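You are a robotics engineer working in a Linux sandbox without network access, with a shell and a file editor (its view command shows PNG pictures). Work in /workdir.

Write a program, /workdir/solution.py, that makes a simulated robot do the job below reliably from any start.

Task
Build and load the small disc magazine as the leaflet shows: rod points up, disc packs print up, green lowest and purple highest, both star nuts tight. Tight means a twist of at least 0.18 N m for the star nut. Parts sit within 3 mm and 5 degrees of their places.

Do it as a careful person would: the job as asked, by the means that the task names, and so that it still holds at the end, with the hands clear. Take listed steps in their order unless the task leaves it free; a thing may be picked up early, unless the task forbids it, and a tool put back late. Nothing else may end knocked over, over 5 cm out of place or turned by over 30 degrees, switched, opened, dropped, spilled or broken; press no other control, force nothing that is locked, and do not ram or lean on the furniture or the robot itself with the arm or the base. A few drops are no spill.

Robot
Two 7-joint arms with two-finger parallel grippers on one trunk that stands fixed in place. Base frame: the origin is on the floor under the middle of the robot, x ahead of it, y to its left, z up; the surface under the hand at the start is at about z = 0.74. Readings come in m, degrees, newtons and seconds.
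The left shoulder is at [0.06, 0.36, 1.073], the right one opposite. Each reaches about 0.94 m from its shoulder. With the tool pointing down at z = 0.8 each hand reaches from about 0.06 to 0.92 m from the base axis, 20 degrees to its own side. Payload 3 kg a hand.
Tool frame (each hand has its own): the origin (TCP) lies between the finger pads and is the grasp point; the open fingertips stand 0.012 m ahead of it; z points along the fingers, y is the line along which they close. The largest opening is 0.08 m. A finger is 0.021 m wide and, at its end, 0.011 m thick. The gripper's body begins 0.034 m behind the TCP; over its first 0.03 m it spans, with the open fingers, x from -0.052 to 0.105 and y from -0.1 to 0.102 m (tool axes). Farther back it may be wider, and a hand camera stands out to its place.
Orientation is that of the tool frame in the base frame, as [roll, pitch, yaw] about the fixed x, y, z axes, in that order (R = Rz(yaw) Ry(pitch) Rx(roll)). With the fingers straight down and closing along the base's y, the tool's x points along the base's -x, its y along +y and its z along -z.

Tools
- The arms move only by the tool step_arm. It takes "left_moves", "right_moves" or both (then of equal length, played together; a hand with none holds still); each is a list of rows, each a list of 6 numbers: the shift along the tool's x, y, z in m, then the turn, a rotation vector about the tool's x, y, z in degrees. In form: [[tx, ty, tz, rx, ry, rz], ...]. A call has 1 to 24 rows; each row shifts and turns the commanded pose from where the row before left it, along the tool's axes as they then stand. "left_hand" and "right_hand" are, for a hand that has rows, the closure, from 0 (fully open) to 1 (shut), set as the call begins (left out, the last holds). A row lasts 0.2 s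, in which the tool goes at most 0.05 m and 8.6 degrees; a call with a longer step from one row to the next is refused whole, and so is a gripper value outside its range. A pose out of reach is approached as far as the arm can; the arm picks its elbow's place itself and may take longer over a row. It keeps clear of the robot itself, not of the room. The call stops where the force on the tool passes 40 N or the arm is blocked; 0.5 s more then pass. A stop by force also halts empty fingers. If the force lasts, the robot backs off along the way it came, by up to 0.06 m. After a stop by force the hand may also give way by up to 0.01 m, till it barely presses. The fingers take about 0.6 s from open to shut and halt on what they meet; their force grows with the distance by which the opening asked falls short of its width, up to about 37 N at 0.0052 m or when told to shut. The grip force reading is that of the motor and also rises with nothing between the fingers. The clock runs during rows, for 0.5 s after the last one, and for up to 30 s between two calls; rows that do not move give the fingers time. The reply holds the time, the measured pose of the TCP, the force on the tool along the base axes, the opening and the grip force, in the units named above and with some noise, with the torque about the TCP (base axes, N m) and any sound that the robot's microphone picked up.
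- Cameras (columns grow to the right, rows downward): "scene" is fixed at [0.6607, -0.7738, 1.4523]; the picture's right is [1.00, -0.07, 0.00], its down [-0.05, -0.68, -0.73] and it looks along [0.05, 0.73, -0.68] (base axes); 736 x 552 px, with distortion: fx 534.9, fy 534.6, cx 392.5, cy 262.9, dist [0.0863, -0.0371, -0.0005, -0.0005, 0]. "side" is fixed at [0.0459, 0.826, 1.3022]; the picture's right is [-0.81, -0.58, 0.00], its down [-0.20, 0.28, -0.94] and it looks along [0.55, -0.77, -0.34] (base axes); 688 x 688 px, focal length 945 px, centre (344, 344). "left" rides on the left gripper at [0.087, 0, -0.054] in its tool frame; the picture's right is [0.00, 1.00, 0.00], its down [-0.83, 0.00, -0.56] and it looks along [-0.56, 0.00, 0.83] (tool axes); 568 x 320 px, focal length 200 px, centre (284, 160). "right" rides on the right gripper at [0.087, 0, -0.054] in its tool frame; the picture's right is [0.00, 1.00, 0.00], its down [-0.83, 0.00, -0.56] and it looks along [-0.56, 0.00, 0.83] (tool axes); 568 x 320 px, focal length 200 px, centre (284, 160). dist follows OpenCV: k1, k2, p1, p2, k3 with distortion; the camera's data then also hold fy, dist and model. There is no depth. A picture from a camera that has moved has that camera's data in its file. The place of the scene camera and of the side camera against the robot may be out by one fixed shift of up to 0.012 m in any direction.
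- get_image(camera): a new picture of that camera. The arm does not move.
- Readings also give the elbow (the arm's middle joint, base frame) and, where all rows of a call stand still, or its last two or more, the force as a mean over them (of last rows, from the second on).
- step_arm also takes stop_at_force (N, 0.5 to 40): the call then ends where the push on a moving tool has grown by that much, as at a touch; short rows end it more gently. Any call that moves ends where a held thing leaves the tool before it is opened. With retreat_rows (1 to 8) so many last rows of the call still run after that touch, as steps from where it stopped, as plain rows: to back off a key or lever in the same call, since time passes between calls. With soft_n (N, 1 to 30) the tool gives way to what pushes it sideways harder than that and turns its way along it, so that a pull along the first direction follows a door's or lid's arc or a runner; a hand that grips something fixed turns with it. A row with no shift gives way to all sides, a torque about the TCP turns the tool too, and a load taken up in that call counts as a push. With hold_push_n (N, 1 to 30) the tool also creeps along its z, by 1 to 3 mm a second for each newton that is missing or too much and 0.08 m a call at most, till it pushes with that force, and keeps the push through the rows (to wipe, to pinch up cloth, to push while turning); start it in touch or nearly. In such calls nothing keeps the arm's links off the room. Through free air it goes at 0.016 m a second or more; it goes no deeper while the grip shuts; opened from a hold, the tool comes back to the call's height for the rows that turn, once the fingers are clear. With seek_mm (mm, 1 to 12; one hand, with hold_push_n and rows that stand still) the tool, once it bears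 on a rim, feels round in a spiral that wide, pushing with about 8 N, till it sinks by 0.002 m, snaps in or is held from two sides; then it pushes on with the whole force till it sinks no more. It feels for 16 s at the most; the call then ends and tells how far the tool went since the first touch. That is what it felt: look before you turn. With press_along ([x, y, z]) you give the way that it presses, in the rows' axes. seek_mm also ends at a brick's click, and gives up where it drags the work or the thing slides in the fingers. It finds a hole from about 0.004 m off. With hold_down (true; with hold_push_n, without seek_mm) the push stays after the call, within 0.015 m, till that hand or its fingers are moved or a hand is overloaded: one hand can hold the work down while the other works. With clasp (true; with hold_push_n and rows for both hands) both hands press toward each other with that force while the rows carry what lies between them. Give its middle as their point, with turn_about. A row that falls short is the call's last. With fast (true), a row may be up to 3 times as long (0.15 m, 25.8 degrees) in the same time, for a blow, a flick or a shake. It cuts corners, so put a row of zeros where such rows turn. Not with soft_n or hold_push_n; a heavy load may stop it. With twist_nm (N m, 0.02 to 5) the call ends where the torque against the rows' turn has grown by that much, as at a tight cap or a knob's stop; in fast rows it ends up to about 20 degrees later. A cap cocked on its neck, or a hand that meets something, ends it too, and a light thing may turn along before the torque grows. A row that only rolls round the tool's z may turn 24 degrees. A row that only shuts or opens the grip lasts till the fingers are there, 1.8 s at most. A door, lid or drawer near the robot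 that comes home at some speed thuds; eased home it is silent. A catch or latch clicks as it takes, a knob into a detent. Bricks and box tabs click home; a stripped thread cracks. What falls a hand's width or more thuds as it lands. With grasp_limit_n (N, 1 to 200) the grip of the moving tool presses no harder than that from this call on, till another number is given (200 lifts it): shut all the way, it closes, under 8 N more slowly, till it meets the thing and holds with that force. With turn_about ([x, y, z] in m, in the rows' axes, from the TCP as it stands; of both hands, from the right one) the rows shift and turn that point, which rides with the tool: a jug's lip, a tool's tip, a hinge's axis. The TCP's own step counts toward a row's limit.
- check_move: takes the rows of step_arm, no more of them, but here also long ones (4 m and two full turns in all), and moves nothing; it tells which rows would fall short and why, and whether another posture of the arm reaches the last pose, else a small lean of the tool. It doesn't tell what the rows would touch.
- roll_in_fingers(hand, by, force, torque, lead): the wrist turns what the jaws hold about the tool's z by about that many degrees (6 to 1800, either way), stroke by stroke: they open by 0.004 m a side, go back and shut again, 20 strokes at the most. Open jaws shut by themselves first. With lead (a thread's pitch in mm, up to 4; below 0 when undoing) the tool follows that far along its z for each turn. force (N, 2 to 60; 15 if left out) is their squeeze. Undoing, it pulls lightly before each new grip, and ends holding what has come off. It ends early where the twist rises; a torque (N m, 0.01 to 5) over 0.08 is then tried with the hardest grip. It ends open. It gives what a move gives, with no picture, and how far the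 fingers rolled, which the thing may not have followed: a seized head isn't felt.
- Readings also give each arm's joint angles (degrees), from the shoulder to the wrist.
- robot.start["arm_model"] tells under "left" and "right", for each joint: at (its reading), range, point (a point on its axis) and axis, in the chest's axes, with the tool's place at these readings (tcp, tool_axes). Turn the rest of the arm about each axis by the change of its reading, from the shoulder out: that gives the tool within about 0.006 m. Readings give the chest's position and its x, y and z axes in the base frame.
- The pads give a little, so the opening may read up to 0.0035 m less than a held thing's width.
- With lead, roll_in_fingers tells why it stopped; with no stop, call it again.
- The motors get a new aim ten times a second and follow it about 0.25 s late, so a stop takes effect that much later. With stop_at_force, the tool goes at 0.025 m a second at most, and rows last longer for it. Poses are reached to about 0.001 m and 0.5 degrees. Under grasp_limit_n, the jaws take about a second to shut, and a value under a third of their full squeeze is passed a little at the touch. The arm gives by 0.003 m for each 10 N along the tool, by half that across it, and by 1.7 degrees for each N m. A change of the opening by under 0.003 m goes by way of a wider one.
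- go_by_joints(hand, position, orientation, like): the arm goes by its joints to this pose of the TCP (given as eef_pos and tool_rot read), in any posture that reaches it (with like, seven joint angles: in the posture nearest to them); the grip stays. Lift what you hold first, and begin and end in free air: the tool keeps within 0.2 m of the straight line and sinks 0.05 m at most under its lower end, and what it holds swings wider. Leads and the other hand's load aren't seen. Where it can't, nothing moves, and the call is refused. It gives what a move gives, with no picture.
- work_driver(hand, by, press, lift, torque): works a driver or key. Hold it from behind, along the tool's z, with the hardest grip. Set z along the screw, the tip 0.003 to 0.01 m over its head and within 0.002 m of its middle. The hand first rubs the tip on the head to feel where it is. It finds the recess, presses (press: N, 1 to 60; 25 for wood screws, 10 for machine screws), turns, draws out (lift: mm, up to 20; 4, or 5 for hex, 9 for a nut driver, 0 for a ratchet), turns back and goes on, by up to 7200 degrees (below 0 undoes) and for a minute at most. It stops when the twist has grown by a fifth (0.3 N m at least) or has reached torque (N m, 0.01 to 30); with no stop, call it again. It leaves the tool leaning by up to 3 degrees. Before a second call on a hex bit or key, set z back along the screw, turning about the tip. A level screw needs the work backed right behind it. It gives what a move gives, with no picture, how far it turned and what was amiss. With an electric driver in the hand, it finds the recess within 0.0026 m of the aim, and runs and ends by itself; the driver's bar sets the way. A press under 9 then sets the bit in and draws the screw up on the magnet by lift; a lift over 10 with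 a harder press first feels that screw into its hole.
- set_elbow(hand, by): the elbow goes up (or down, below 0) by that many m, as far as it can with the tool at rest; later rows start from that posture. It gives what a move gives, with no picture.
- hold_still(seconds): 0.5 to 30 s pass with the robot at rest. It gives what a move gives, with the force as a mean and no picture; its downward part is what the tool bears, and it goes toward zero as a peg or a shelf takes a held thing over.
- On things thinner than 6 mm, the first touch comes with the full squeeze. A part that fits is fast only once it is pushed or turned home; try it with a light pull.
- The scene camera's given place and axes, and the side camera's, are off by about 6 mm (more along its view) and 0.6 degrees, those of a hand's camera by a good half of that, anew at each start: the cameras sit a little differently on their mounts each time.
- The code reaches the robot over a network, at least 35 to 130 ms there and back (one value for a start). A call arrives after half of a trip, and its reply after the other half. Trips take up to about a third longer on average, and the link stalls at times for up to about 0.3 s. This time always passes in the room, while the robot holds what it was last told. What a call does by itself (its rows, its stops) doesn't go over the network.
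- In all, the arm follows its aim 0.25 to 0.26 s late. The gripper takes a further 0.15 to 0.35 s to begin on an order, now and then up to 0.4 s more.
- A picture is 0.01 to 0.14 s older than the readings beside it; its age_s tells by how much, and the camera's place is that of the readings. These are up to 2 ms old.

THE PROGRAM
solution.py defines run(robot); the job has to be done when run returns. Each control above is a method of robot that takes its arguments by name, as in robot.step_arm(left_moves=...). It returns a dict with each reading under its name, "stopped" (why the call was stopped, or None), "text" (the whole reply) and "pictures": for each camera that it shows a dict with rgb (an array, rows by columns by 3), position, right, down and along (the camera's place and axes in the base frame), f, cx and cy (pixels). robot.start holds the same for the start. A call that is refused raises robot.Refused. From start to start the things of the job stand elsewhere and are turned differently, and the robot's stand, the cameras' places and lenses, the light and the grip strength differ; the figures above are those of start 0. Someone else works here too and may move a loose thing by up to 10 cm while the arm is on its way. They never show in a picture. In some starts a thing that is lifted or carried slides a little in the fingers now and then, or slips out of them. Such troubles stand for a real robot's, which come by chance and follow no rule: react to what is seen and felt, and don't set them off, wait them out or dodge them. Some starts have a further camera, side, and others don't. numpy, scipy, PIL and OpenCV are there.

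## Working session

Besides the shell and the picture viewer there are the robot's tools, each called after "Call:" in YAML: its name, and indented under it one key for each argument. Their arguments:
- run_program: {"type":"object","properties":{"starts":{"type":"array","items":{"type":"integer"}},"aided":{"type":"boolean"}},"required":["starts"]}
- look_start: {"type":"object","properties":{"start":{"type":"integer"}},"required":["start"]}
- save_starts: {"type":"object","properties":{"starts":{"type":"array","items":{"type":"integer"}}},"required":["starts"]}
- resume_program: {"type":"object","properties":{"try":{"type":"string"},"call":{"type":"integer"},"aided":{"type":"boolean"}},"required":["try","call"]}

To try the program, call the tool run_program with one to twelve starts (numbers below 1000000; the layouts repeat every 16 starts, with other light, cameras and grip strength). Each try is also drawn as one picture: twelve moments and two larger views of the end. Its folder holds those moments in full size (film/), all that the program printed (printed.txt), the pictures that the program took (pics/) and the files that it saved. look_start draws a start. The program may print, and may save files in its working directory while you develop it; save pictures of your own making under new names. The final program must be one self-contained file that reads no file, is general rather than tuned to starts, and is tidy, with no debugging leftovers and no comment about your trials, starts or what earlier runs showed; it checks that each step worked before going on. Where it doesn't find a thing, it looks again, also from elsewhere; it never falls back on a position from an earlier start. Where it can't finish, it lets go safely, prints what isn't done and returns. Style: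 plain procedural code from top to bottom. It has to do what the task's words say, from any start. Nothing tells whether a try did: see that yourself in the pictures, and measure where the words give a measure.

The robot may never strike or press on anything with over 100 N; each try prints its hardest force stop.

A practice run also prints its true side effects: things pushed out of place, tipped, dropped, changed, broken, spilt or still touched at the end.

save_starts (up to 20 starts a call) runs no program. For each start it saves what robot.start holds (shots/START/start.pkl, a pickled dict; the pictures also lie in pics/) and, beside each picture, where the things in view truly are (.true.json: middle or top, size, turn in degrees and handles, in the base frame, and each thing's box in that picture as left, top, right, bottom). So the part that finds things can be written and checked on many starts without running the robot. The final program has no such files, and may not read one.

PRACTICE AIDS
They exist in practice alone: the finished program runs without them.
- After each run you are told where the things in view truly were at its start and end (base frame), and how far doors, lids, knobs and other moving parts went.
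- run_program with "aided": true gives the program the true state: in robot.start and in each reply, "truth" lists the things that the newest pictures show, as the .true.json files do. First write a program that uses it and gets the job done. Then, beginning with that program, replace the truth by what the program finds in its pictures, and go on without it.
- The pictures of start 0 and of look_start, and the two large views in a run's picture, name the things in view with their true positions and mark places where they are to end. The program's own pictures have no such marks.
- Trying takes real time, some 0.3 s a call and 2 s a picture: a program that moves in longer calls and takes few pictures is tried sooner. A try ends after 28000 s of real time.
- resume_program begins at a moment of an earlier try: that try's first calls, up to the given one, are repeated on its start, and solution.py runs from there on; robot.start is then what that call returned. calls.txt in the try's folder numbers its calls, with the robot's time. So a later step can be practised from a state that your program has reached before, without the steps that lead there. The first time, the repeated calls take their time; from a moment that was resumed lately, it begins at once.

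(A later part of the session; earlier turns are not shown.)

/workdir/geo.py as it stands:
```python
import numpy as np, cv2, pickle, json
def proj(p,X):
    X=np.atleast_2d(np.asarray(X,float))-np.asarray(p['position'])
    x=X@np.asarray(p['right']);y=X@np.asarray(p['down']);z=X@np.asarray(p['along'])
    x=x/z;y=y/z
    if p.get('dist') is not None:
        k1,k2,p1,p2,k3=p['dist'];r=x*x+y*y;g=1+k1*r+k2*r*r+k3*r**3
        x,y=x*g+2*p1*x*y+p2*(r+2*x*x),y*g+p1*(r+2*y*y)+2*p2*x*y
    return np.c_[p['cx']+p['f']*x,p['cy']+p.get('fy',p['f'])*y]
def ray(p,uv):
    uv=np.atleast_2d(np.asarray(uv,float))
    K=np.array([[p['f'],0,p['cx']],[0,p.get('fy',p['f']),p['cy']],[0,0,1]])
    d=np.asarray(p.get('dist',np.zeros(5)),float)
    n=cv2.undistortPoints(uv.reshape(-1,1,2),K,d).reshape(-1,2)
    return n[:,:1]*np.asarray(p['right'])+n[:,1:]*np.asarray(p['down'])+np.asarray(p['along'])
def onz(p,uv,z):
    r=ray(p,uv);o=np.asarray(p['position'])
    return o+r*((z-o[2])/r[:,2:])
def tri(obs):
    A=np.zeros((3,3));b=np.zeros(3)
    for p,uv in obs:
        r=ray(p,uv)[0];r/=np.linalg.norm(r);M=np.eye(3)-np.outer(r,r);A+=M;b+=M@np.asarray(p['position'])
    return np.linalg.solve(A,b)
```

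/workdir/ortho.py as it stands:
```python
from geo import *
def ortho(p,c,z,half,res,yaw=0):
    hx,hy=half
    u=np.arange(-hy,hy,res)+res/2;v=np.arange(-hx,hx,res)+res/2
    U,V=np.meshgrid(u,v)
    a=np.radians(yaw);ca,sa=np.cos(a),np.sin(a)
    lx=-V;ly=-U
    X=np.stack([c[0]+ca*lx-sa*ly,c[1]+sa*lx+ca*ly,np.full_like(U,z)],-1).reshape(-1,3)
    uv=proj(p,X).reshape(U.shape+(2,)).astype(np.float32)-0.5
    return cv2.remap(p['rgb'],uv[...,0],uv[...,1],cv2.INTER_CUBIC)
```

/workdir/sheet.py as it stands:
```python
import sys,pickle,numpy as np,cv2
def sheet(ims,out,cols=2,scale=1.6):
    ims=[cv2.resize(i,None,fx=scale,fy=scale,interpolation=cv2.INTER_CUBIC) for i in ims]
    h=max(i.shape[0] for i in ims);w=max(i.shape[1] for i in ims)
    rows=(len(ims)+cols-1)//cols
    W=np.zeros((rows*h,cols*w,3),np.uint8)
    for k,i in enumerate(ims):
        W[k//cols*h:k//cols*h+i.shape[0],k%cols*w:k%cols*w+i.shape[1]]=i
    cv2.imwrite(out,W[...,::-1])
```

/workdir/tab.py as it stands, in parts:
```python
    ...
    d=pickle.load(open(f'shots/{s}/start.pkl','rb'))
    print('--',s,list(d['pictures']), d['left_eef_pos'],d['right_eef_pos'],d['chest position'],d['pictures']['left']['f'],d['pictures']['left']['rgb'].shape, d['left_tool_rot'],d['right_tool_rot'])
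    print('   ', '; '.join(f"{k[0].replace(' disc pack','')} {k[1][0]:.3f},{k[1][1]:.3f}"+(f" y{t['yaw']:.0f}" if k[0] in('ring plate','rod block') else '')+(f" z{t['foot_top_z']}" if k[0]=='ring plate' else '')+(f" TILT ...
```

View /workdir/v/a.png

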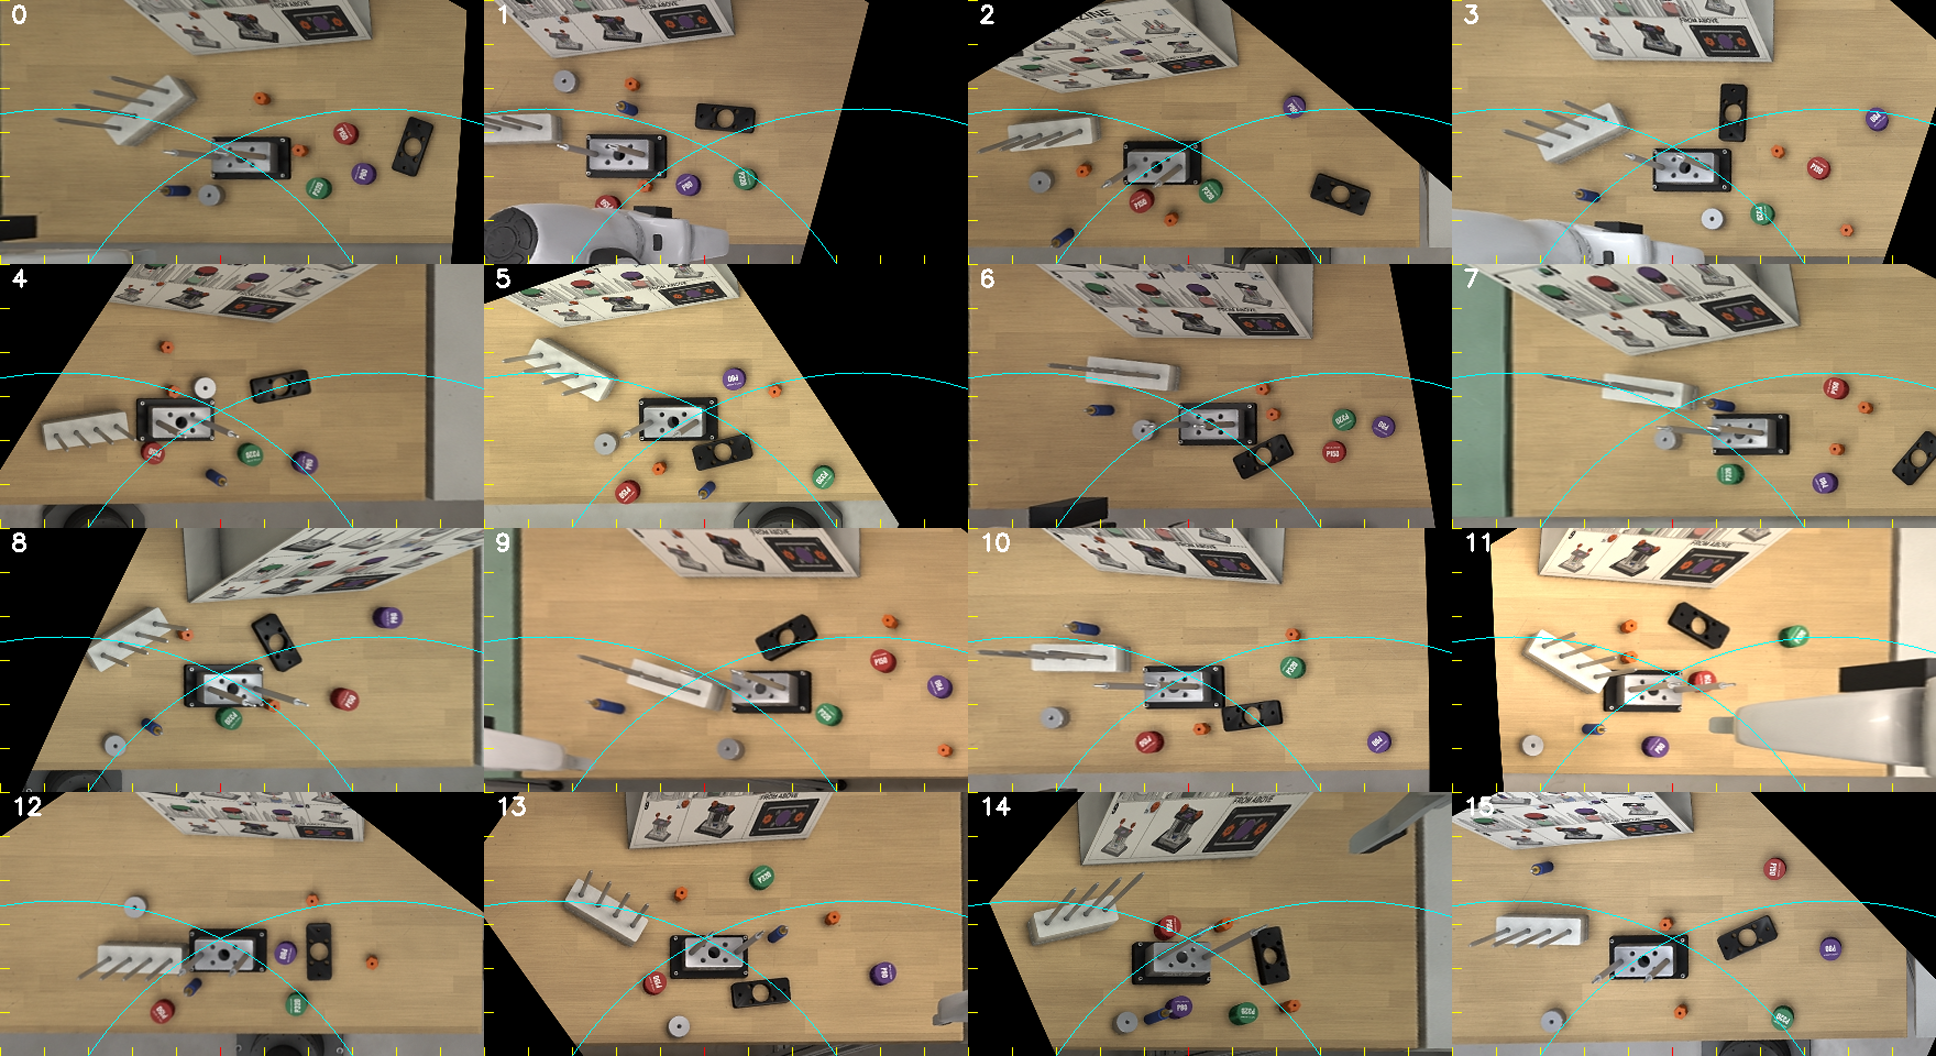

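```bash
cd /workdir; python3 -c "
from ortho import *
from sheet import sheet
s=pickle.load(open('runs/003_start0/shots.pkl','rb'))
ims=[]
for i,z in [(2,0.768),(22,0.768),(7,0.768),(23,0.768)]:
    im=ortho(s[i][2],(0.742,-0.048),z,(0.065,0.1),0.00025).copy()
    for k in range(0,800,40): cv2.line(im,(k,0),(k,6),(255,0,0));cv2.line(im,(0,k+20),(6,k+20),(255,0,0))
    ims.append(im)
sheet(ims,'v/a.png',2,1)
"

```

```text
(no output)
```

View /workdir/v/a.png

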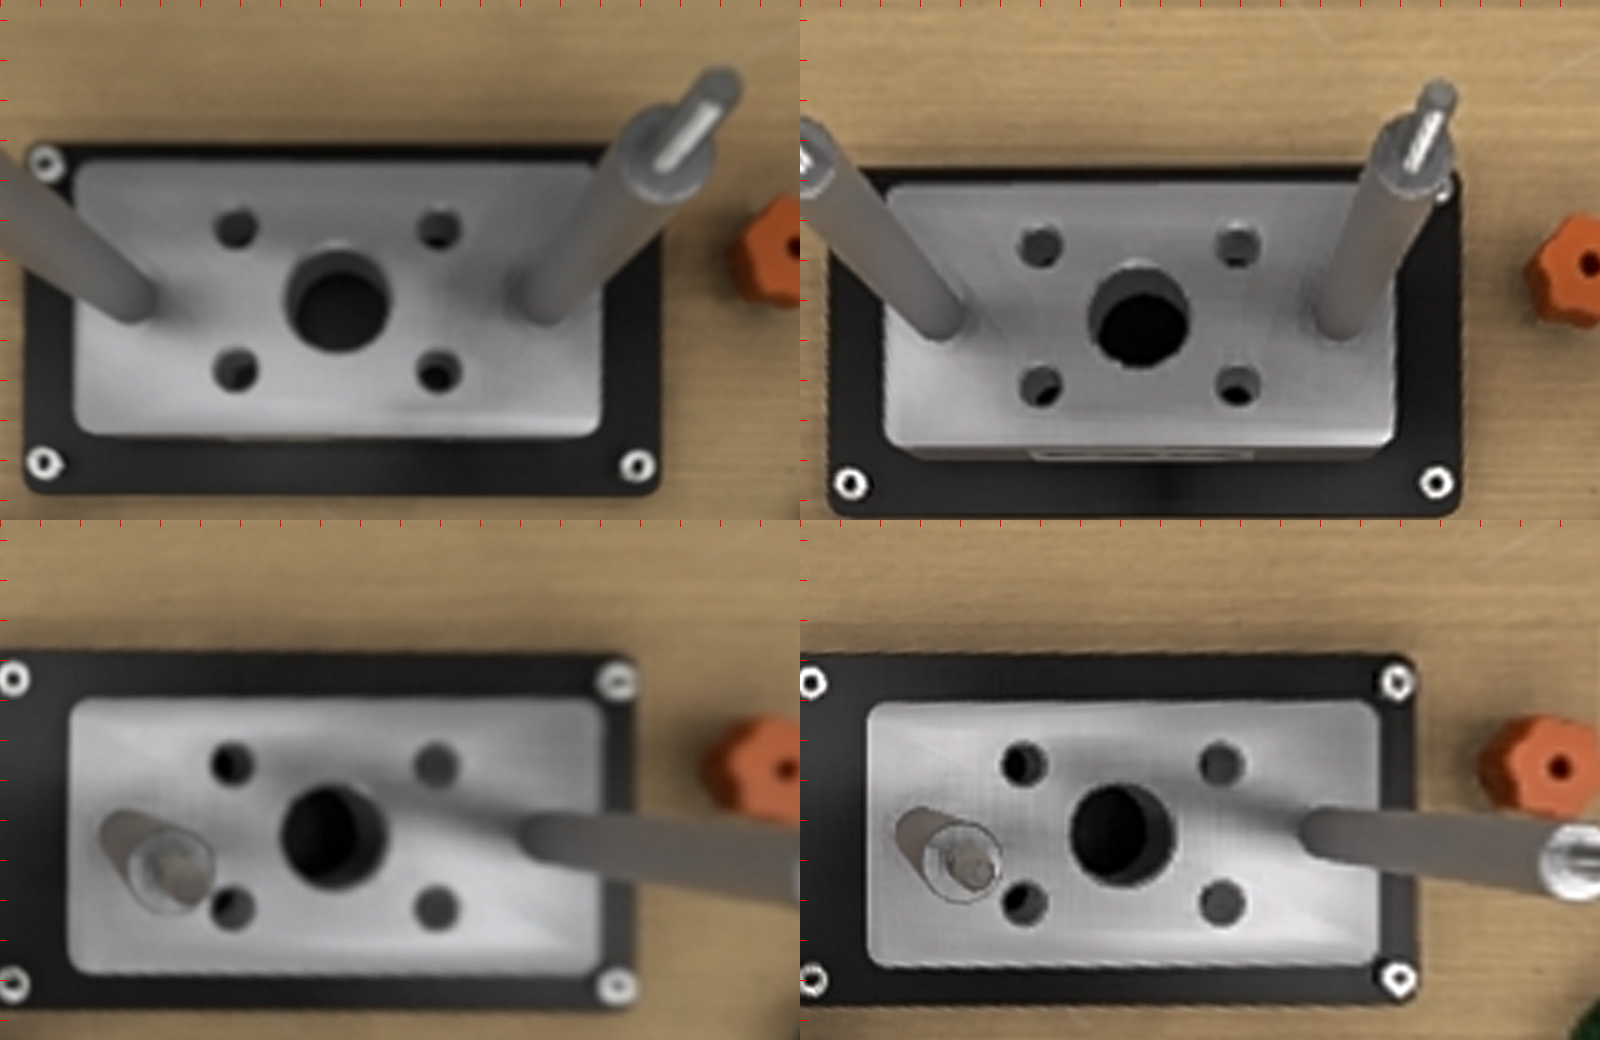

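```bash
cd /workdir; cat > ba0.py <<'E'
import numpy as np, cv2, pickle
from scipy.spatial.transform import Rotation as Rot
from scipy.optimize import least_squares
from scipy.ndimage import map_coordinates, gaussian_filter
from sheet import sheet
s=pickle.load(open('runs/003_start0/shots.pkl','rb'))
views=[s[i] for i in (0,1,2,3,4,5,6,7,12,18,21,22,23)]
names=['x','y','yaw','top','bx','by','px','py','pz','z0','bore','hx','hy','hr','post','pr','sh','st','sr','f','sx','sy','sz','scr']
v0=dict(x=.7385,y=-.033,yaw=0,top=.77,bx=.034,by=.065,px=.049,py=.087,pz=.745,z0=.74,bore=.0135,hx=.018,hy=.025,hr=.0056,post=.052,pr=.0065,sh=.842,st=.858,sr=.003,f=199.6,sx=.042,sy=.08,sz=.748,scr=.0045)
sc=dict((n,.001) for n in names);sc['yaw']=.01;sc['f']=1
def unpack(q):
    return {n:v0[n]+q[i]*sc[n] for i,n in enumerate(names)},{'left':q[len(names):len(names)+6],'right':q[len(names)+6:]}
def cam(view,c):
    h,_,p,_=view
    R=np.c_[p['right'],p['down'],p['along']];R=Rot.from_matrix(R).as_matrix()
    return p['position']+R@c[h][:3]*.001, R@Rot.from_rotvec(c[h][3:]*.005).as_matrix()
def proj(o,R,f,X):
    Y=(X-o)@R;return np.c_[284+f*Y[:,0]/Y[:,2],160+f*Y[:,1]/Y[:,2]]-.5
def model(v,o):
    # returns points, outward normals(3d), polarity(+1 brighter outside), tag
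    P=[];N=[];S=[];T=[]
    a=v['yaw'];A=np.array([[np.cos(a),-np.sin(a),0],[np.sin(a),np.cos(a),0],[0,0,1]]);c=np.array([v['x'],v['y'],0])
    ol=(o-c)@A
    def add(p,n,s,t):
        P.append(p);N.append(np.broadcast_to(n,p.shape));S.append(np.full(len(p),s));T.extend([t]*len(p))
    def circ(x,y,z,r,k,s,t):
        u=np.linspace(0,2*np.pi,k,endpoint=False);n=np.c_[np.cos(u),np.sin(u),0*u];add(n*r+[x,y,z],n,s,t)
    circ(0,0,v['top'],v['bore'],32,1,'bore')
    for i in(-1,1):
        for j in(-1,1):
            circ(i*v['hx'],j*v['hy'],v['top'],v['hr'],14,1,'hole')
            circ(i*v['sx'],j*v['sy'],v['sz'],v['scr'],10,-1,'screw')
    def box(hx,hy,zt,zb,s,t):
        for i in(-1,1):
            u=np.linspace(-.85,.85,24);z=zb if i*ol[0]>hx and zb else zt
            add(np.c_[0*u+i*hx,u*hy,0*u+z],np.array([i,0,0.]),s,t)
            u=np.linspace(-.75,.75,14);z=zb if i*ol[1]>hy and zb else zt
            add(np.c_[u*hx,0*u+i*hy,0*u+z],np.array([0,i,0.]),s,t)
    box(v['bx'],v['by'],v['top'],None,-1,'block');box(v['px'],v['py'],v['pz'],v['z0'],1,'plate')
    for j in(-1,1):
        pc=np.array([0,j*v['post'],0]);d=pc-ol;d[2]=0;d/=np.linalg.norm(d);n=np.array([-d[1],d[0],0])
        for k in(-1,1):
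            z=np.linspace(v['sh']-.03,v['sh']-.003,8);add(pc+k*n*v['pr']+np.c_[0*z,0*z,z],k*n,0,'post')
        u=np.linspace(-1.2,1.2,7)[:,None];m=d*np.cos(u)+n*np.sin(u)
        add(pc+m*v['sr']+[0,0,v['st']],m,0,'stud')
        u=np.r_[np.linspace(-1.4,-.8,3),np.linspace(.8,1.4,3),np.linspace(2.2,4.1,6)][:,None];m=d*np.cos(u)+n*np.sin(u)
        add(pc+m*v['pr']+[0,0,v['sh']],m,0,'shoulder')
    return np.vstack(P)@A.T+c,np.vstack(N)@A.T,np.concatenate(S),np.array(T)
q=np.zeros(len(names)+12)
G=[gaussian_filter(w[2]['rgb'].astype(float),(.7,.7,0)) for w in views]
for it,L in enumerate([8,6,4,3,3,2,2,2]):
    v,c=unpack(q);M=[]
    for w,g in zip(views,G):
        o,R=cam(w,c);P,N,S,T=model(v,o)
        uv=proj(o,R,v['f'],P);tan=np.cross(N,[0,0,1.]);tan[T=='post']=[0,0,1]
        t=proj(o,R,v['f'],P+tan*1e-4)-uv;n=np.c_[-t[:,1],t[:,0]];n/=np.linalg.norm(n,axis=1)[:,None]
        n*=np.sign(np.sum(n*(proj(o,R,v['f'],P+N*1e-4)-uv),1))[:,None]
        d=np.arange(-L-1,L+1.01,.25);X=uv[:,None]+n[:,None]*d[None,:,None]
        pr=np.stack([map_coordinates(g[...,k],[X[...,1],X[...,0]],order=1,mode='nearest') for k in range(3)],-1)
        gr=pr[:,4:]-pr[:,:-4];e=np.where(S[:,None]==0,np.linalg.norm(gr,axis=2)/1.7,S[:,None]*gr.mean(2));dd=d[2:-2]
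        k=e.argmax(1);ok=(k>0)&(k<len(dd)-1)&(e.max(1)>5)&(uv[:,0]>3)&(uv[:,0]<564)&(uv[:,1]>3)&(uv[:,1]<215)
        k=np.clip(k,1,len(dd)-2);i=np.arange(len(k));a,b,cc=e[i,k-1],e[i,k],e[i,k+1]
        off=dd[k]+.25*.5*(a-cc)/np.minimum(a-2*b+cc,-1e-6)
        if it<3: ok&=np.isin(T,['bore','hole','block','plate'])
        M.append((uv+n*off[:,None],n,ok,T,uv))
    free=np.ones(len(q))*(.02 if it>=2 else 3);free[:3]=.01;free[len(names):]=.05;free[names.index('z0')]=10
    def res(q):
        v,c=unpack(q);r=[]
        for w,(m,n,ok,T,_) in zip(views,M):
            o,R=cam(w,c);P=model(v,o)[0];r.append(np.sum((proj(o,R,v['f'],P)-m)*n,1)[ok])
        return np.r_[np.concatenate(r),q*free]
    sol=least_squares(res,q,loss='soft_l1' if it<4 else 'cauchy',f_scale=.4,max_nfev=15);q=sol.x
    print(it,np.median(abs(sol.fun)))
v,c=unpack(q);print({k:round(float(x),5) for k,x in v.items()});print({k:np.round(x,2) for k,x in c.items()})
ims=[]
for w,(m,n,ok,T,uv) in zip(views,M):
    r=np.sum((uv-m)*n,1);print(w[0],{t:round(float(np.median(abs(r[ok&(T==t)]))),2) for t in set(T.tolist()) if (ok&(T==t)).any()})
    cx,cy=uv[T=='bore'].mean(0).astype(int);im=cv2.resize(w[2]['rgb'],None,fx=3,fy=3,interpolation=cv2.INTER_CUBIC)
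    for a in uv: cv2.circle(im,tuple(np.round((a+.5)*3-.5).astype(int)),1,(255,0,0),-1)
    x0=np.clip(cx*3-330,0,1704-660);y0=np.clip(cy*3-240,0,960-520);ims.append(im[y0:y0+520,x0:x0+660])
sheet([ims[i] for i in(2,3,5,9,11,12)],'v/a.png',3,.95)
E
python3 ba0.py
```

```text
0 0.42174664291015984
1 0.33556549639098054
2 0.3227442560360283
3 0.3566225864052421
4 0.34246940978030266
5 0.3278909091164132
6 0.3275933020132337
7 0.3269025503006312
{'x': 0.73008, 'y': -0.03, 'yaw': 0.00162, 'top': 0.76711, 'bx': 0.03433, 'by': 0.06626, 'px': 0.04949, 'py': 0.0895, 'pz': 0.74668, 'z0': 0.74, 'bore': 0.01322, 'hx': 0.01791, 'hy': 0.02551, 'hr': 0.00536, 'post': 0.05203, 'pr': 0.00699, 'sh': 0.84453, 'st': 0.85948, 'sr': 0.00295, 'f': 200.24863, 'sx': 0.04094, 'sy': 0.08106, 'sz': 0.75151, 'scr': 0.00451}
{'left': array([ 1.5 ,  1.95, -6.83, -0.99,  0.5 ,  0.53]), 'right': array([ 2.43, -1.23, -1.05,  0.55,  0.11, -1.29])}
right {'bore': 0.53, 'hole': 0.49, 'post': 0.67, 'shoulder': 0.63, 'screw': 0.41, 'plate': 0.47, 'block': 0.68, 'stud': 1.33}
right {'bore': 0.58, 'hole': 0.61, 'post': 0.47, 'shoulder': 0.57, 'screw': 0.41, 'plate': 0.51, 'block': 0.54, 'stud': 0.32}
right {'bore': 0.29, 'hole': 0.39, 'post': 0.82, 'shoulder': 0.53, 'screw': 0.49, 'plate': 0.24, 'block': 0.59, 'stud': 1.25}
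right {'bore': 0.46, 'hole': 0.54, 'post': 0.31, 'shoulder': 0.72, 'screw': 0.38, 'plate': 0.22, 'block': 0.54, 'stud': 1.01}
right {'bore': 0.23, 'hole': 0.2, 'post': 0.2, 'shoulder': 0.37, 'screw': 0.27, 'plate': 0.33, 'block': 0.2, 'stud': 0.92}
right {'bore': 0.47, 'hole': 0.41, 'post': 0.42, 'shoulder': 0.33, 'screw': 0.29, 'plate': 0.25, 'block': 0.14, 'stud': 0.38}
right {'bore': 0.26, 'hole': 0.21, 'post': 0.25, 'shoulder': 0.3, 'screw': 0.23, 'plate': 0.28, 'block': 0.19, 'stud': 0.33}
right {'bore': 0.28, 'hole': 0.2, 'post': 0.89, 'shoulder': 0.86, 'screw': 0.28, 'plate': 0.23, 'block': 0.36, 'stud': 1.27}
right {'bore': 0.3, 'hole': 0.34, 'post': 0.23, 'shoulder': 0.24, 'screw': 0.28, 'plate': 0.17, 'block': 0.36, 'stud': 1.04}
left {'bore': 0.25, 'hole': 0.27, 'post': 0.21, 'shoulder': 0.41, 'screw': 0.27, 'plate': 0.23, 'block': 0.38, 'stud': 0.62}
left {'bore': 0.29, 'hole': 0.35, 'post': 0.18, 'shoulder': 0.32, 'screw': 0.2, 'plate': 0.19, 'block': 0.31}
left {'bore': 0.3, 'hole': 0.39, 'post': 0.34, 'shoulder': 0.37, 'screw': 0.21, 'plate': 0.17, 'block': 0.23, 'stud': 0.42}
left {'bore': 0.26, 'hole': 0.26, 'post': 0.89, 'shoulder': 0.75, 'screw': 0.26, 'plate': 0.28, 'block': 0.27, 'stud': 0.53}
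```

View /workdir/v/a.png

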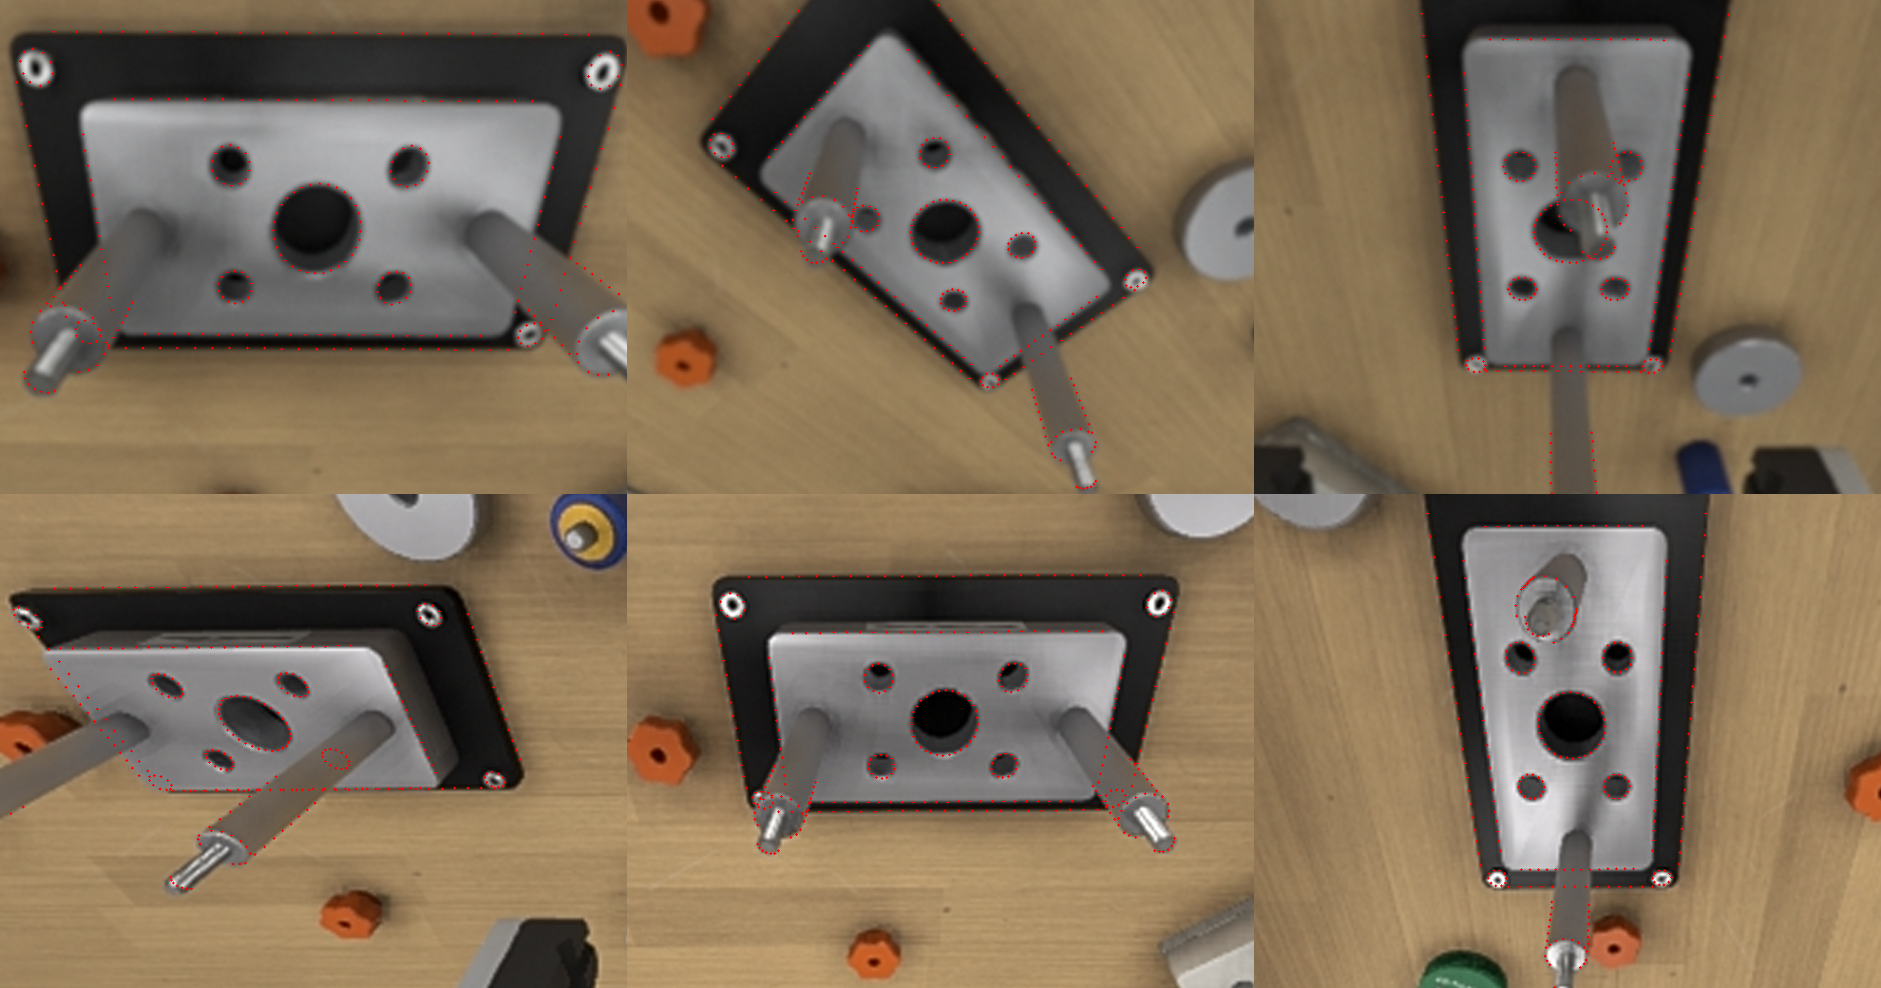

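```bash
cd /workdir; cat >> ba0.py <<'E'
print('per view')
for w,(m,n,ok,T,_) in zip(views,M):
    o,R=cam(w,c);P=model(v,o)[0]
    def r2(e): return np.sum((proj(o+e[:3]*.001,R,v['f'],P)-m)*n,1)[ok]
    so=least_squares(r2,np.zeros(3),loss='cauchy',f_scale=.4)
    r=w[1];h=w[0]
    Rt=Rot.from_euler('xyz',r[h+'_tool_rot'],degrees=True)
    print(h,np.round(so.x,2),round(np.median(abs(so.fun)),2),'cam in tool',np.round(Rt.inv().apply(w[2]['position']-np.array(r[h+'_eef_pos']))*1000,1),w[2]['age_s'],r[h+'_joint angles'])
E
python3 ba0.py | tail -14
```

```text
per view
right [-0.42 -0.79 -0.71] 0.27 cam in tool [ 86.3   0.8 -53.5] 0.075 [19.2, 42.3, 8.2, 66.5, -5.9, 71.7, 27.3]
right [0.48 0.16 0.62] 0.24 cam in tool [ 86.7   0.3 -53.2] 0.105 [19.2, 46.1, 7.7, 72.1, -6.3, 62.2, 27.6]
right [-0.36  0.29  0.29] 0.3 cam in tool [ 85.9   0.4 -53. ] 0.082 [19.7, 55.4, 7.2, 59.9, -6.5, 65.2, 26.5]
right [-0.17 -0.57 -0.46] 0.22 cam in tool [ 86.2   0.3 -53.7] 0.098 [14.3, 46.7, 14.9, 72.4, -12.5, 62.1, -14.5]
right [-0.06  0.2  -0.18] 0.22 cam in tool [ 86.4  -0.4 -53.9] 0.095 [9.4, 48.3, 22.3, 71.6, -18.1, 63.8, -57.3]
right [0.07 0.12 0.53] 0.21 cam in tool [ 86.2  -0.5 -53.2] 0.092 [9.8, 50.1, 21.6, 72.5, -18.8, 60.7, -56.4]
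right [ 0.17 -0.19 -0.12] 0.19 cam in tool [ 86.8   0.5 -53.5] 0.082 [25.7, 46.0, -1.6, 71.8, 1.2, 62.4, 69.2]
right [ 0.09 -0.35 -1.29] 0.23 cam in tool [ 87.2  -0.1 -53.6] 0.106 [30.8, 46.3, -9.1, 71.8, 7.6, 62.5, 110.9]
right [-0.25 -0.44  0.48] 0.24 cam in tool [ 86.2   0.8 -53.3] 0.088 [13.2, 39.6, 4.8, 83.1, -3.7, 57.9, 18.8]
left [-0.2   0.34  0.18] 0.28 cam in tool [ 86.2  -0.3 -53. ] 0.093 [15.1, 28.7, -1.3, 101.6, 0.6, 49.6, 13.3]
left [0.06 0.07 0.33] 0.23 cam in tool [ 86.3  -0.1 -53.4] 0.101 [23.8, 25.0, 1.0, 105.6, -0.2, 49.2, 25.1]
left [ 0.18  0.08 -0.02] 0.24 cam in tool [ 86.4   0.1 -52.6] 0.074 [30.0, 59.7, 2.0, 46.1, -1.6, 74.5, 31.3]
left [-0.15  0.32 -0.4 ] 0.32 cam in tool [ 86.7   0.4 -52.8] 0.102 [24.4, 60.1, 13.9, 46.2, -12.6, 74.6, -55.2]
```

```bash
cd /workdir; cat > devlib.py <<'E'
import numpy as np, pickle, time
from scipy.spatial.transform import Rotation as Rot
np.set_printoptions(suppress=True, linewidth=200)
class Dev:
    def __init__(s, robot):
        s.robot=robot; s.r=robot.start; s.shots=[]
    def pose(s,h):
        return np.array(s.r[h+'_eef_pos']), Rot.from_euler('xyz', s.r[h+'_tool_rot'], degrees=True)
    def rows(s,h,p,R,step=.045,turn=8,start=None):
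        p0,R0=start or s.pose(h)
        dv=(R0.inv()*R).as_rotvec()
        n=int(max(1,np.ceil(np.linalg.norm(p-p0)/step),np.ceil(np.degrees(np.linalg.norm(dv))/turn)))
        rows=[];Rc=R0
        for i in range(n):
            rows.append([float(x) for x in list(Rc.inv().apply((np.array(p)-p0)/n))+list(np.degrees(dv/n))]);Rc=Rc*Rot.from_rotvec(dv/n)
        return rows
    def rep(s,h,p,R,tag=''):
        p1,R1=s.pose(h)
        print(tag,h,np.round(p1,4),'err',np.round((p1-p)*1000,1),np.round(np.degrees((R.inv()*R1).as_rotvec()),2),s.r['stopped'],'t',s.r['time'],'F',s.r[h+'_contact_force'],'w',s.r[h+'_width'],s.r[h+'_grasp_force'])
    def go(s,h,p,R,step=.045,turn=8,pad=0,tag='go',**kw):
        p=np.array(p,float)
        for _ in range(3):
            rows=s.rows(h,p,R,step,turn)+[[0]*6]*pad
            s.r=s.robot.step_arm(**{h+'_moves':rows[:24]},**kw)
            if len(rows)<=24+pad or s.r['stopped']:break
        s.rep(h,p,R,tag)
    def shot(s,h):
        r=s.robot.get_image(camera=h)
        s.shots.append((h,{k:v for k,v in s.r.items() if k!='pictures'},r['pictures'][h],r.get('truth')))
        pickle.dump(s.shots,open('shots.pkl','wb'))
        return r
def down(yaw,pitch=0):
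    return Rot.from_euler('z',yaw,degrees=True)*Rot.from_euler('xyz',[180,0,180],degrees=True)*Rot.from_euler('y',pitch,degrees=True)
E
cat > solution.py <<'E'
import sys; sys.path.insert(0,'/workdir')
from devlib import *
def run(robot):
    D=Dev(robot)
    h='right';p=np.array([.73,-.03,.92]);R=down(0)
    D.go(h,p,R)
    for i in range(4):
        D.r=robot.hold_still(seconds=.5);D.rep(h,p,R,'hold')
    for i in range(2):
        D.r=robot.step_arm(right_moves=[[0]*6]);D.rep(h,p,R,'zero')
    for i in range(3): D.go(h,p,R,pad=2,tag='corr')
    for d in ([.0005,0,0],[.001,0,0],[.001,.0003,0],[.001,.002,0],[.001,.002,-.02],[.001,.002,0.0]):
        D.go(h,p+d,R,pad=2,tag='small')
    p=np.array([.65,-.3,.95]);R=down(60)
    D.go(h,p,R,pad=3)
    for i in range(2):
        D.r=robot.hold_still(seconds=.5);D.rep(h,p,R,'hold')
    D.go(h,p,R,pad=2,tag='corr')
    print(robot.check_move(right_moves=D.rows(h,np.array([.92,-.36,.76]),down(0),1,90))['text'])
    print(robot.check_move(right_moves=D.rows(h,np.array([.85,-.36,.76]),down(0),1,90)))
    print(robot.check_move(right_moves=D.rows(h,np.array([.65,-.3,.95]),down(179),1,40))['text'])
    print(robot.check_move(right_moves=D.rows(h,np.array([.65,-.3,.95]),down(-110),1,40))['text'])
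    h='left'
    for yaw in (0,35,80,125,170):
        D.go(h,[.60,.30,.97],down(yaw),pad=2);print(D.r['left_joint angles'],D.r['text'].split('left joints')[-1][:60]);D.shot('side')
    for yaw in (80,0,-55,-100):
        D.go(h,[.60,.30,.97],down(yaw),pad=2);print(D.r['left_joint angles'],D.r['text'].split('left joints')[-1][:60])
    D.shot('side')
    h='right'
    for yaw in (0,-90,-170):
        D.go(h,[.70,-.40,.95],down(yaw),pad=2);print(D.r['right_joint angles'],D.r['text'].split('right joints')[-1][:60]);D.shot('scene')
    for yaw in (-90,0,90,179):
        D.go(h,[.70,-.40,.95],down(yaw),pad=2);print(D.r['right_joint angles'],D.r['text'].split('right joints')[-1][:60])
    for x,pit in ((.85,0),(.88,20),(.92,35),(.94,47),(.95,47)):
        D.go(h,[x,-.46,.80],down(180,pit),pad=2);print(D.r['right_joint angles'],D.r['right_elbow'])
    D.shot('scene');D.shot('right')
    print(D.r['text'])
E
```

```text
(no output)
```

Call:
run_program:
  starts: [0]
  aided: true

```text
start 0: the program ran to its end; ended at 77 s after 56 calls; force stops 0; side effects: none; picture: runs/004_start0/film.png
truly, at the start (base frame, m): lift cylinder middle [0.653, 0.13, 0.764], turned 120.0 degrees; lift plate middle [0.643, 0.06, 0.747], turned -76.0 degrees; guide rod middle [0.795, 0.247, 0.801], turned -53.0 degrees; guide rod middle [0.822, 0.21, 0.801], turned -53.0 degrees; guide rod middle [0.85, 0.173, 0.801], turned -53.0 degrees; guide rod middle [0.878, 0.137, 0.801], turned -53.0 degrees; fine disc pack middle [0.66, -0.192, 0.747], turned -25.0 degrees; medium disc pack middle [0.787, -0.256, 0.747], turned -148.0 degrees; coarse disc pack middle [0.693, -0.297, 0.747], turned -18.0 degrees; ring plate middle [0.756, -0.41, 0.745], turned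 160.0 degrees; star nut middle [0.747, -0.152, 0.749], turned -12.0 degrees; star nut middle [0.867, -0.063, 0.749], turned -118.0 degrees; rod block middle [0.836, 0.192, 0.754], turned -53.0 degrees
truly, at the end (base frame, m): lift cylinder middle [0.653, 0.13, 0.764], turned 120.0 degrees; lift plate middle [0.643, 0.06, 0.747], turned -76.0 degrees; guide rod middle [0.795, 0.247, 0.801], turned -53.0 degrees; guide rod middle [0.822, 0.21, 0.801], turned -53.0 degrees; guide rod middle [0.85, 0.173, 0.801], turned -53.0 degrees; guide rod middle [0.878, 0.137, 0.801], turned -53.0 degrees; fine disc pack middle [0.66, -0.192, 0.747], turned -25.0 degrees; medium disc pack middle [0.787, -0.256, 0.747], turned -148.0 degrees; coarse disc pack middle [0.693, -0.297, 0.747], turned -18.0 degrees; ring plate middle [0.756, -0.41, 0.745], turned 160.0 degrees; star nut middle [0.747, -0.152, 0.749], turned -12.0 degrees; star nut middle [0.867, -0.063, 0.749], turned -118.0 degrees; rod block middle [0.836, 0.192, 0.754], turned -53.0 degrees; leaflet middle [1.084, -0.096, 0.873], turned -85.0 degrees
 about the tool's z of: [70.0, -260.0]
chest po
go right [ 0.7    -0.4007  0.9506] err [ 0.  -0.7  0.6] [0.1 0.2 0.1] None t 62.6 F [0.5, 0.1, -0.5] w 0.0803 0.1
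[57.4, 74.1, -89.1, 99.3, 74.2, 86.8, -41.2]  allow a turn about the tool's z of: [160.0, -170.0]
chest p
go right [ 0.7003 -0.4001  0.9498] err [ 0.3 -0.1 -0.2] [ 0.   0.  -0.2] None t 65.9 F [-0.1, 0.1, -0.3] w 0.0803 0.1
[57.3, 68.2, -84.9, 99.9, 69.2, 81.6, -130.2]  allow a turn about the tool's z of: [250.0, -80.0]
chest po
go right [ 0.6998 -0.3988  0.9498] err [-0.2  1.2 -0.2] [-0.   0.3  0.2] None t 69.3 F [-0.1, -0.3, -0.1] w 0.0803 0.1
[50.0, 43.5, -64.1, 102.6, 44.1, 62.8, -208.7]  allow a turn about the tool's z of: [340.0, -10.0]
chest po
go right [ 0.8484 -0.4607  0.7969] err [-1.6 -0.7 -3.1] [-0.  -0.3 -0. ] None t 71.3 F [0.1, 0.1, 0.5] w 0.0803 0.1
[10.1, 79.4, -45.1, 41.4, 47.2, 71.6, -199.5] [0.3847, -0.3605, 1.0753]
go right [ 0.8807 -0.4611  0.803 ] err [ 0.7 -1.1  3. ] [ 0.1   0.1  -0.28] None t 72.9 F [0.4, -1.3, 0.1] w 0.0803 0.0
[12.2, 69.6, -32.0, 61.3, 47.2, 39.7, -208.9] [0.3842, -0.3356, 1.1203]
go right [ 0.9216 -0.4597  0.7996] err [ 1.6  0.3 -0.4] [-0.16  0.1   0.08] None t 74.2 F [0.3, -0.1, 0.1] w 0.0803 0.0
[3.4, 73.4, -16.1, 54.7, 39.6, 20.9, -209.7] [0.3881, -0.3656, 1.0875]
go right [ 0.9391 -0.4597  0.8007] err [-0.9  0.3  0.7] [ 0.05  0.   -0.14] None t 75.6 F [0.3, 0.1, -0.1] w 0.0803 0.0
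[-6.3, 77.5, 3.2, 51.2, 23.7, 5.1, -209.8] [0.3844, -0.3915, 1.0612]
go right [ 0.9498 -0.4594  0.8003] err [-0.2  0.6  0.3] [-0.32 -0.    0.2 ] None t 76.7 F [0.4, 0.6, -0.3] w 0.0803 0.2
[-5.0, 82.2, -0.1, 42.4, 22.5, 9.1, -205.3] [0.3844, -0.3907, 1.0313]
time: 76.7
left_eef_pos: [0.6001, 0.3006, 0.9694]
left_tool_rot: [-179.9, 0.0, 79.8]
left_contact_force: [0.1, 0.4, 0.0]
left_mean force: [0.12, 0.05, 0.4]
left_torque: [0.02, -0.02, 0.0]
left_width: 0.0802
left_grasp_force: 0.0
left_joint angles: [83.9, 62.4, -92.3, 121.0, 64.8, 78.0, -135.2]
left_elbow: [0.1709, 0.0917, 1.221]
right_eef_pos: [0.9498, -0.4594, 0.8003]
right_tool_rot: [179.9, -47.0, -0.3]
right_contact_force: [0.4, 0.6, -0.3]
right_mean force: [0.46, 0.21, 0.19]
right_torque: [-0.01, -0.02, 0.0]
right_width: 0.0803
right_grasp_force: 0.2
right_joint angles: [-5.0, 82.2, -0.1, 42.4, 22.5, 9.1, -205.3]
right_elbow: [0.3844, -0.3907, 1.0313]
right joints allow a turn about the tool's z of: [340.0, -30.0]
chest position: [-0.0001, 0.0, 1.073]
chest axes: [[1.0, 0.0, 0.0], [0.0, 1.0, 0.0], [0.0, 0.0, 1.0]]
```

```bash
cd /workdir; head -c 6300 runs/004_start0/printed.txt | cut -c1-420 | sed 's/ F \[.*//' ; python3 -c "
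from sheet import *
s=pickle.load(open('runs/004_start0/shots.pkl','rb'))
print([x[0] for x in s])
sheet([x[2]['rgb'][0:480,60:540] for x in s[:6]],'v/a.png',3,1.3)
sheet([x[2]['rgb'] for x in s[6:10]],'v/b.png',2,1.2)
"
```

```text
go right [ 0.7278 -0.0319  0.9224] err [-2.2 -1.9  2.4] [0.1 0.1 0.1] None t 2.6
hold right [ 0.7284 -0.0313  0.9212] err [-1.6 -1.3  1.2] [0. 0. 0.] None t 3.6
hold right [ 0.7284 -0.0313  0.9212] err [-1.6 -1.3  1.2] [0. 0. 0.] None t 4.6
hold right [ 0.7284 -0.0313  0.9212] err [-1.6 -1.3  1.2] [0. 0. 0.] None t 5.7
hold right [ 0.7284 -0.0313  0.9212] err [-1.6 -1.3  1.2] [0. 0. 0.] None t 6.7
zero right [ 0.7284 -0.0313  0.9212] err [-1.6 -1.3  1.2] [0. 0. 0.] None t 7.5
zero right [ 0.7284 -0.0313  0.9212] err [-1.6 -1.3  1.2] [0. 0. 0.] None t 8.2
corr right [ 0.7308 -0.0294  0.9203] err [0.8 0.6 0.3] [0. 0. 0.] None t 9.4
corr right [ 0.7307 -0.0292  0.9194] err [ 0.7  0.8 -0.6] [0. 0. 0.] None t 10.5
corr right [ 0.7298 -0.0308  0.9204] err [-0.2 -0.8  0.4] [0. 0. 0.] None t 11.7
small right [ 0.7309 -0.0296  0.9193] err [ 0.4  0.4 -0.7] [0. 0. 0.] None t 12.8
small right [ 0.7309 -0.0298  0.9202] err [-0.1  0.2  0.2] [0. 0. 0.] None t 13.9
small right [ 0.7309 -0.0298  0.9201] err [-0.1 -0.1  0.1] [0. 0. 0.] None t 15.1
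small right [ 0.7312 -0.0277  0.919 ] err [ 0.2  0.3 -1. ] [0. 0. 0.] None t 16.2
small right [ 0.7303 -0.0284  0.9003] err [-0.7 -0.4  0.3] [0. 0. 0.] None t 17.4
small right [ 0.7317 -0.0276  0.9205] err [0.7 0.4 0.5] [0. 0. 0.] None t 18.6
go right [ 0.6509 -0.2989  0.9495] err [ 0.9  1.1 -0.5] [ 0.1  0.1 -0. ] None t 21.3
hold right [ 0.6509 -0.2988  0.9496] err [ 0.9  1.2 -0.4] [ 0.1  0.1 -0. ] None t 22.3
hold right [ 0.6509 -0.2988  0.9496] err [ 0.9  1.2 -0.4] [ 0.1  0.1 -0. ] None t 23.4
corr right [ 0.6491 -0.2996  0.9506] err [-0.9  0.4  0.6] [ 0.1  0.1 -0. ] None t 24.5
right hand would fall short: row 1 (row 1: the arm is stretched; short by 0.072 m and 13.0 degrees; no clear posture reaches the last pose from here)
{'stopped': None, 'text': 'every row is in reach', 'every row is in reach': '', 'truth': [{'name': 'lift cylinder', 'centre': [0.653, 0.13, 0.764], 'size': [0.026, 0.026, 0.049], 'yaw': 120.0, 'tilt': 0, 'foot_top_z': [0.74, 0.789]}, {'name': 'lift plate', 'centre': [0.643, 0.06, 0.747], 'size': [0.05, 0.05, 0.014], 'yaw': -76.0, 'tilt': 0, 'foot_top_z': [0.74, 0.754]}, {'name': 'guide rod', 'centre': [0.795, 0.247, 
every row is in reach
every row is in reach
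go left [0.6019 0.2985 0.9703] err [ 1.9 -1.5  0.3] [ 0.  0. -0.] None t 26.4
[8.4, 6.8, -1.9, 125.9, 0.3, 47.3, 6.2]  allow a turn about the tool's z of: [210.0, -110.0]
chest p
go left [0.5981 0.3012 0.9695] err [-1.9  1.2 -0.5] [ 0.  -0.2  0.1] None t 28.5
[10.0, 6.2, -3.8, 126.9, 0.4, 46.7, 40.9]  allow a turn about the tool's z of: [250.0, -80.0]
chest po
go left [0.6005 0.3007 0.9703] err [0.5 0.7 0.3] [ 0.   0.2 -0.1] None t 30.7
[12.2, 6.6, -6.0, 126.2, 1.2, 47.3, 85.4]  allow a turn about the tool's z of: [290.0, -30.0]
chest po
go left [0.5994 0.3    0.9698] err [-0.6  0.  -0.2] [-0.2 -0.1 -0. ] None t 33.4
[70.1, 15.4, -65.3, 125.7, 18.6, 49.5, 118.1]  allow a turn about the tool's z of: [330.0, -20.0]
chest po
go left [0.5995 0.3007 0.9703] err [-0.5  0.7  0.3] [ 0.08  0.21 10.5 ] None t 36.0
[77.7, 98.6, -107.2, 119.8, 89.2, 109.1, 118.6]  allow a turn about the tool's z of: [330.0, 0.0]
chest posi
go left [0.5997 0.2991 0.9692] err [-0.3 -0.9 -0.8] [-0.2 -0.1  0.1] None t 39.8
[82.0, 80.3, -99.0, 119.9, 76.9, 92.8, 40.9]  allow a turn about the tool's z of: [280.0, -70.0]
chest po
go left [0.6007 0.3007 0.9705] err [0.7 0.7 0.5] [ 0.2 -0.1  0. ] None t 42.7
[82.7, 73.1, -96.3, 120.2, 72.4, 86.9, -37.9]  allow a turn about the tool's z of: [200.0, -150.0]
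chest p
go left [0.6005 0.2991 0.97  ] err [ 0.5 -0.9  0. ] [-0.1  0.1 -0.2] None t 45.1
[83.6, 68.3, -94.4, 120.5, 68.9, 82.7, -91.2]  allow a turn about the tool's z of: [150.0, -210.0]
chest p
go left [0.5996 0.3003 0.9697] err [-0.4  0.3 -0.3] [0.1 0.  0.3] None t 47.2
[84.0, 62.7, -92.4, 121
['side', 'side', 'side', 'side', 'side', 'side', 'scene', 'scene', 'scene', 'scene', 'right']
```

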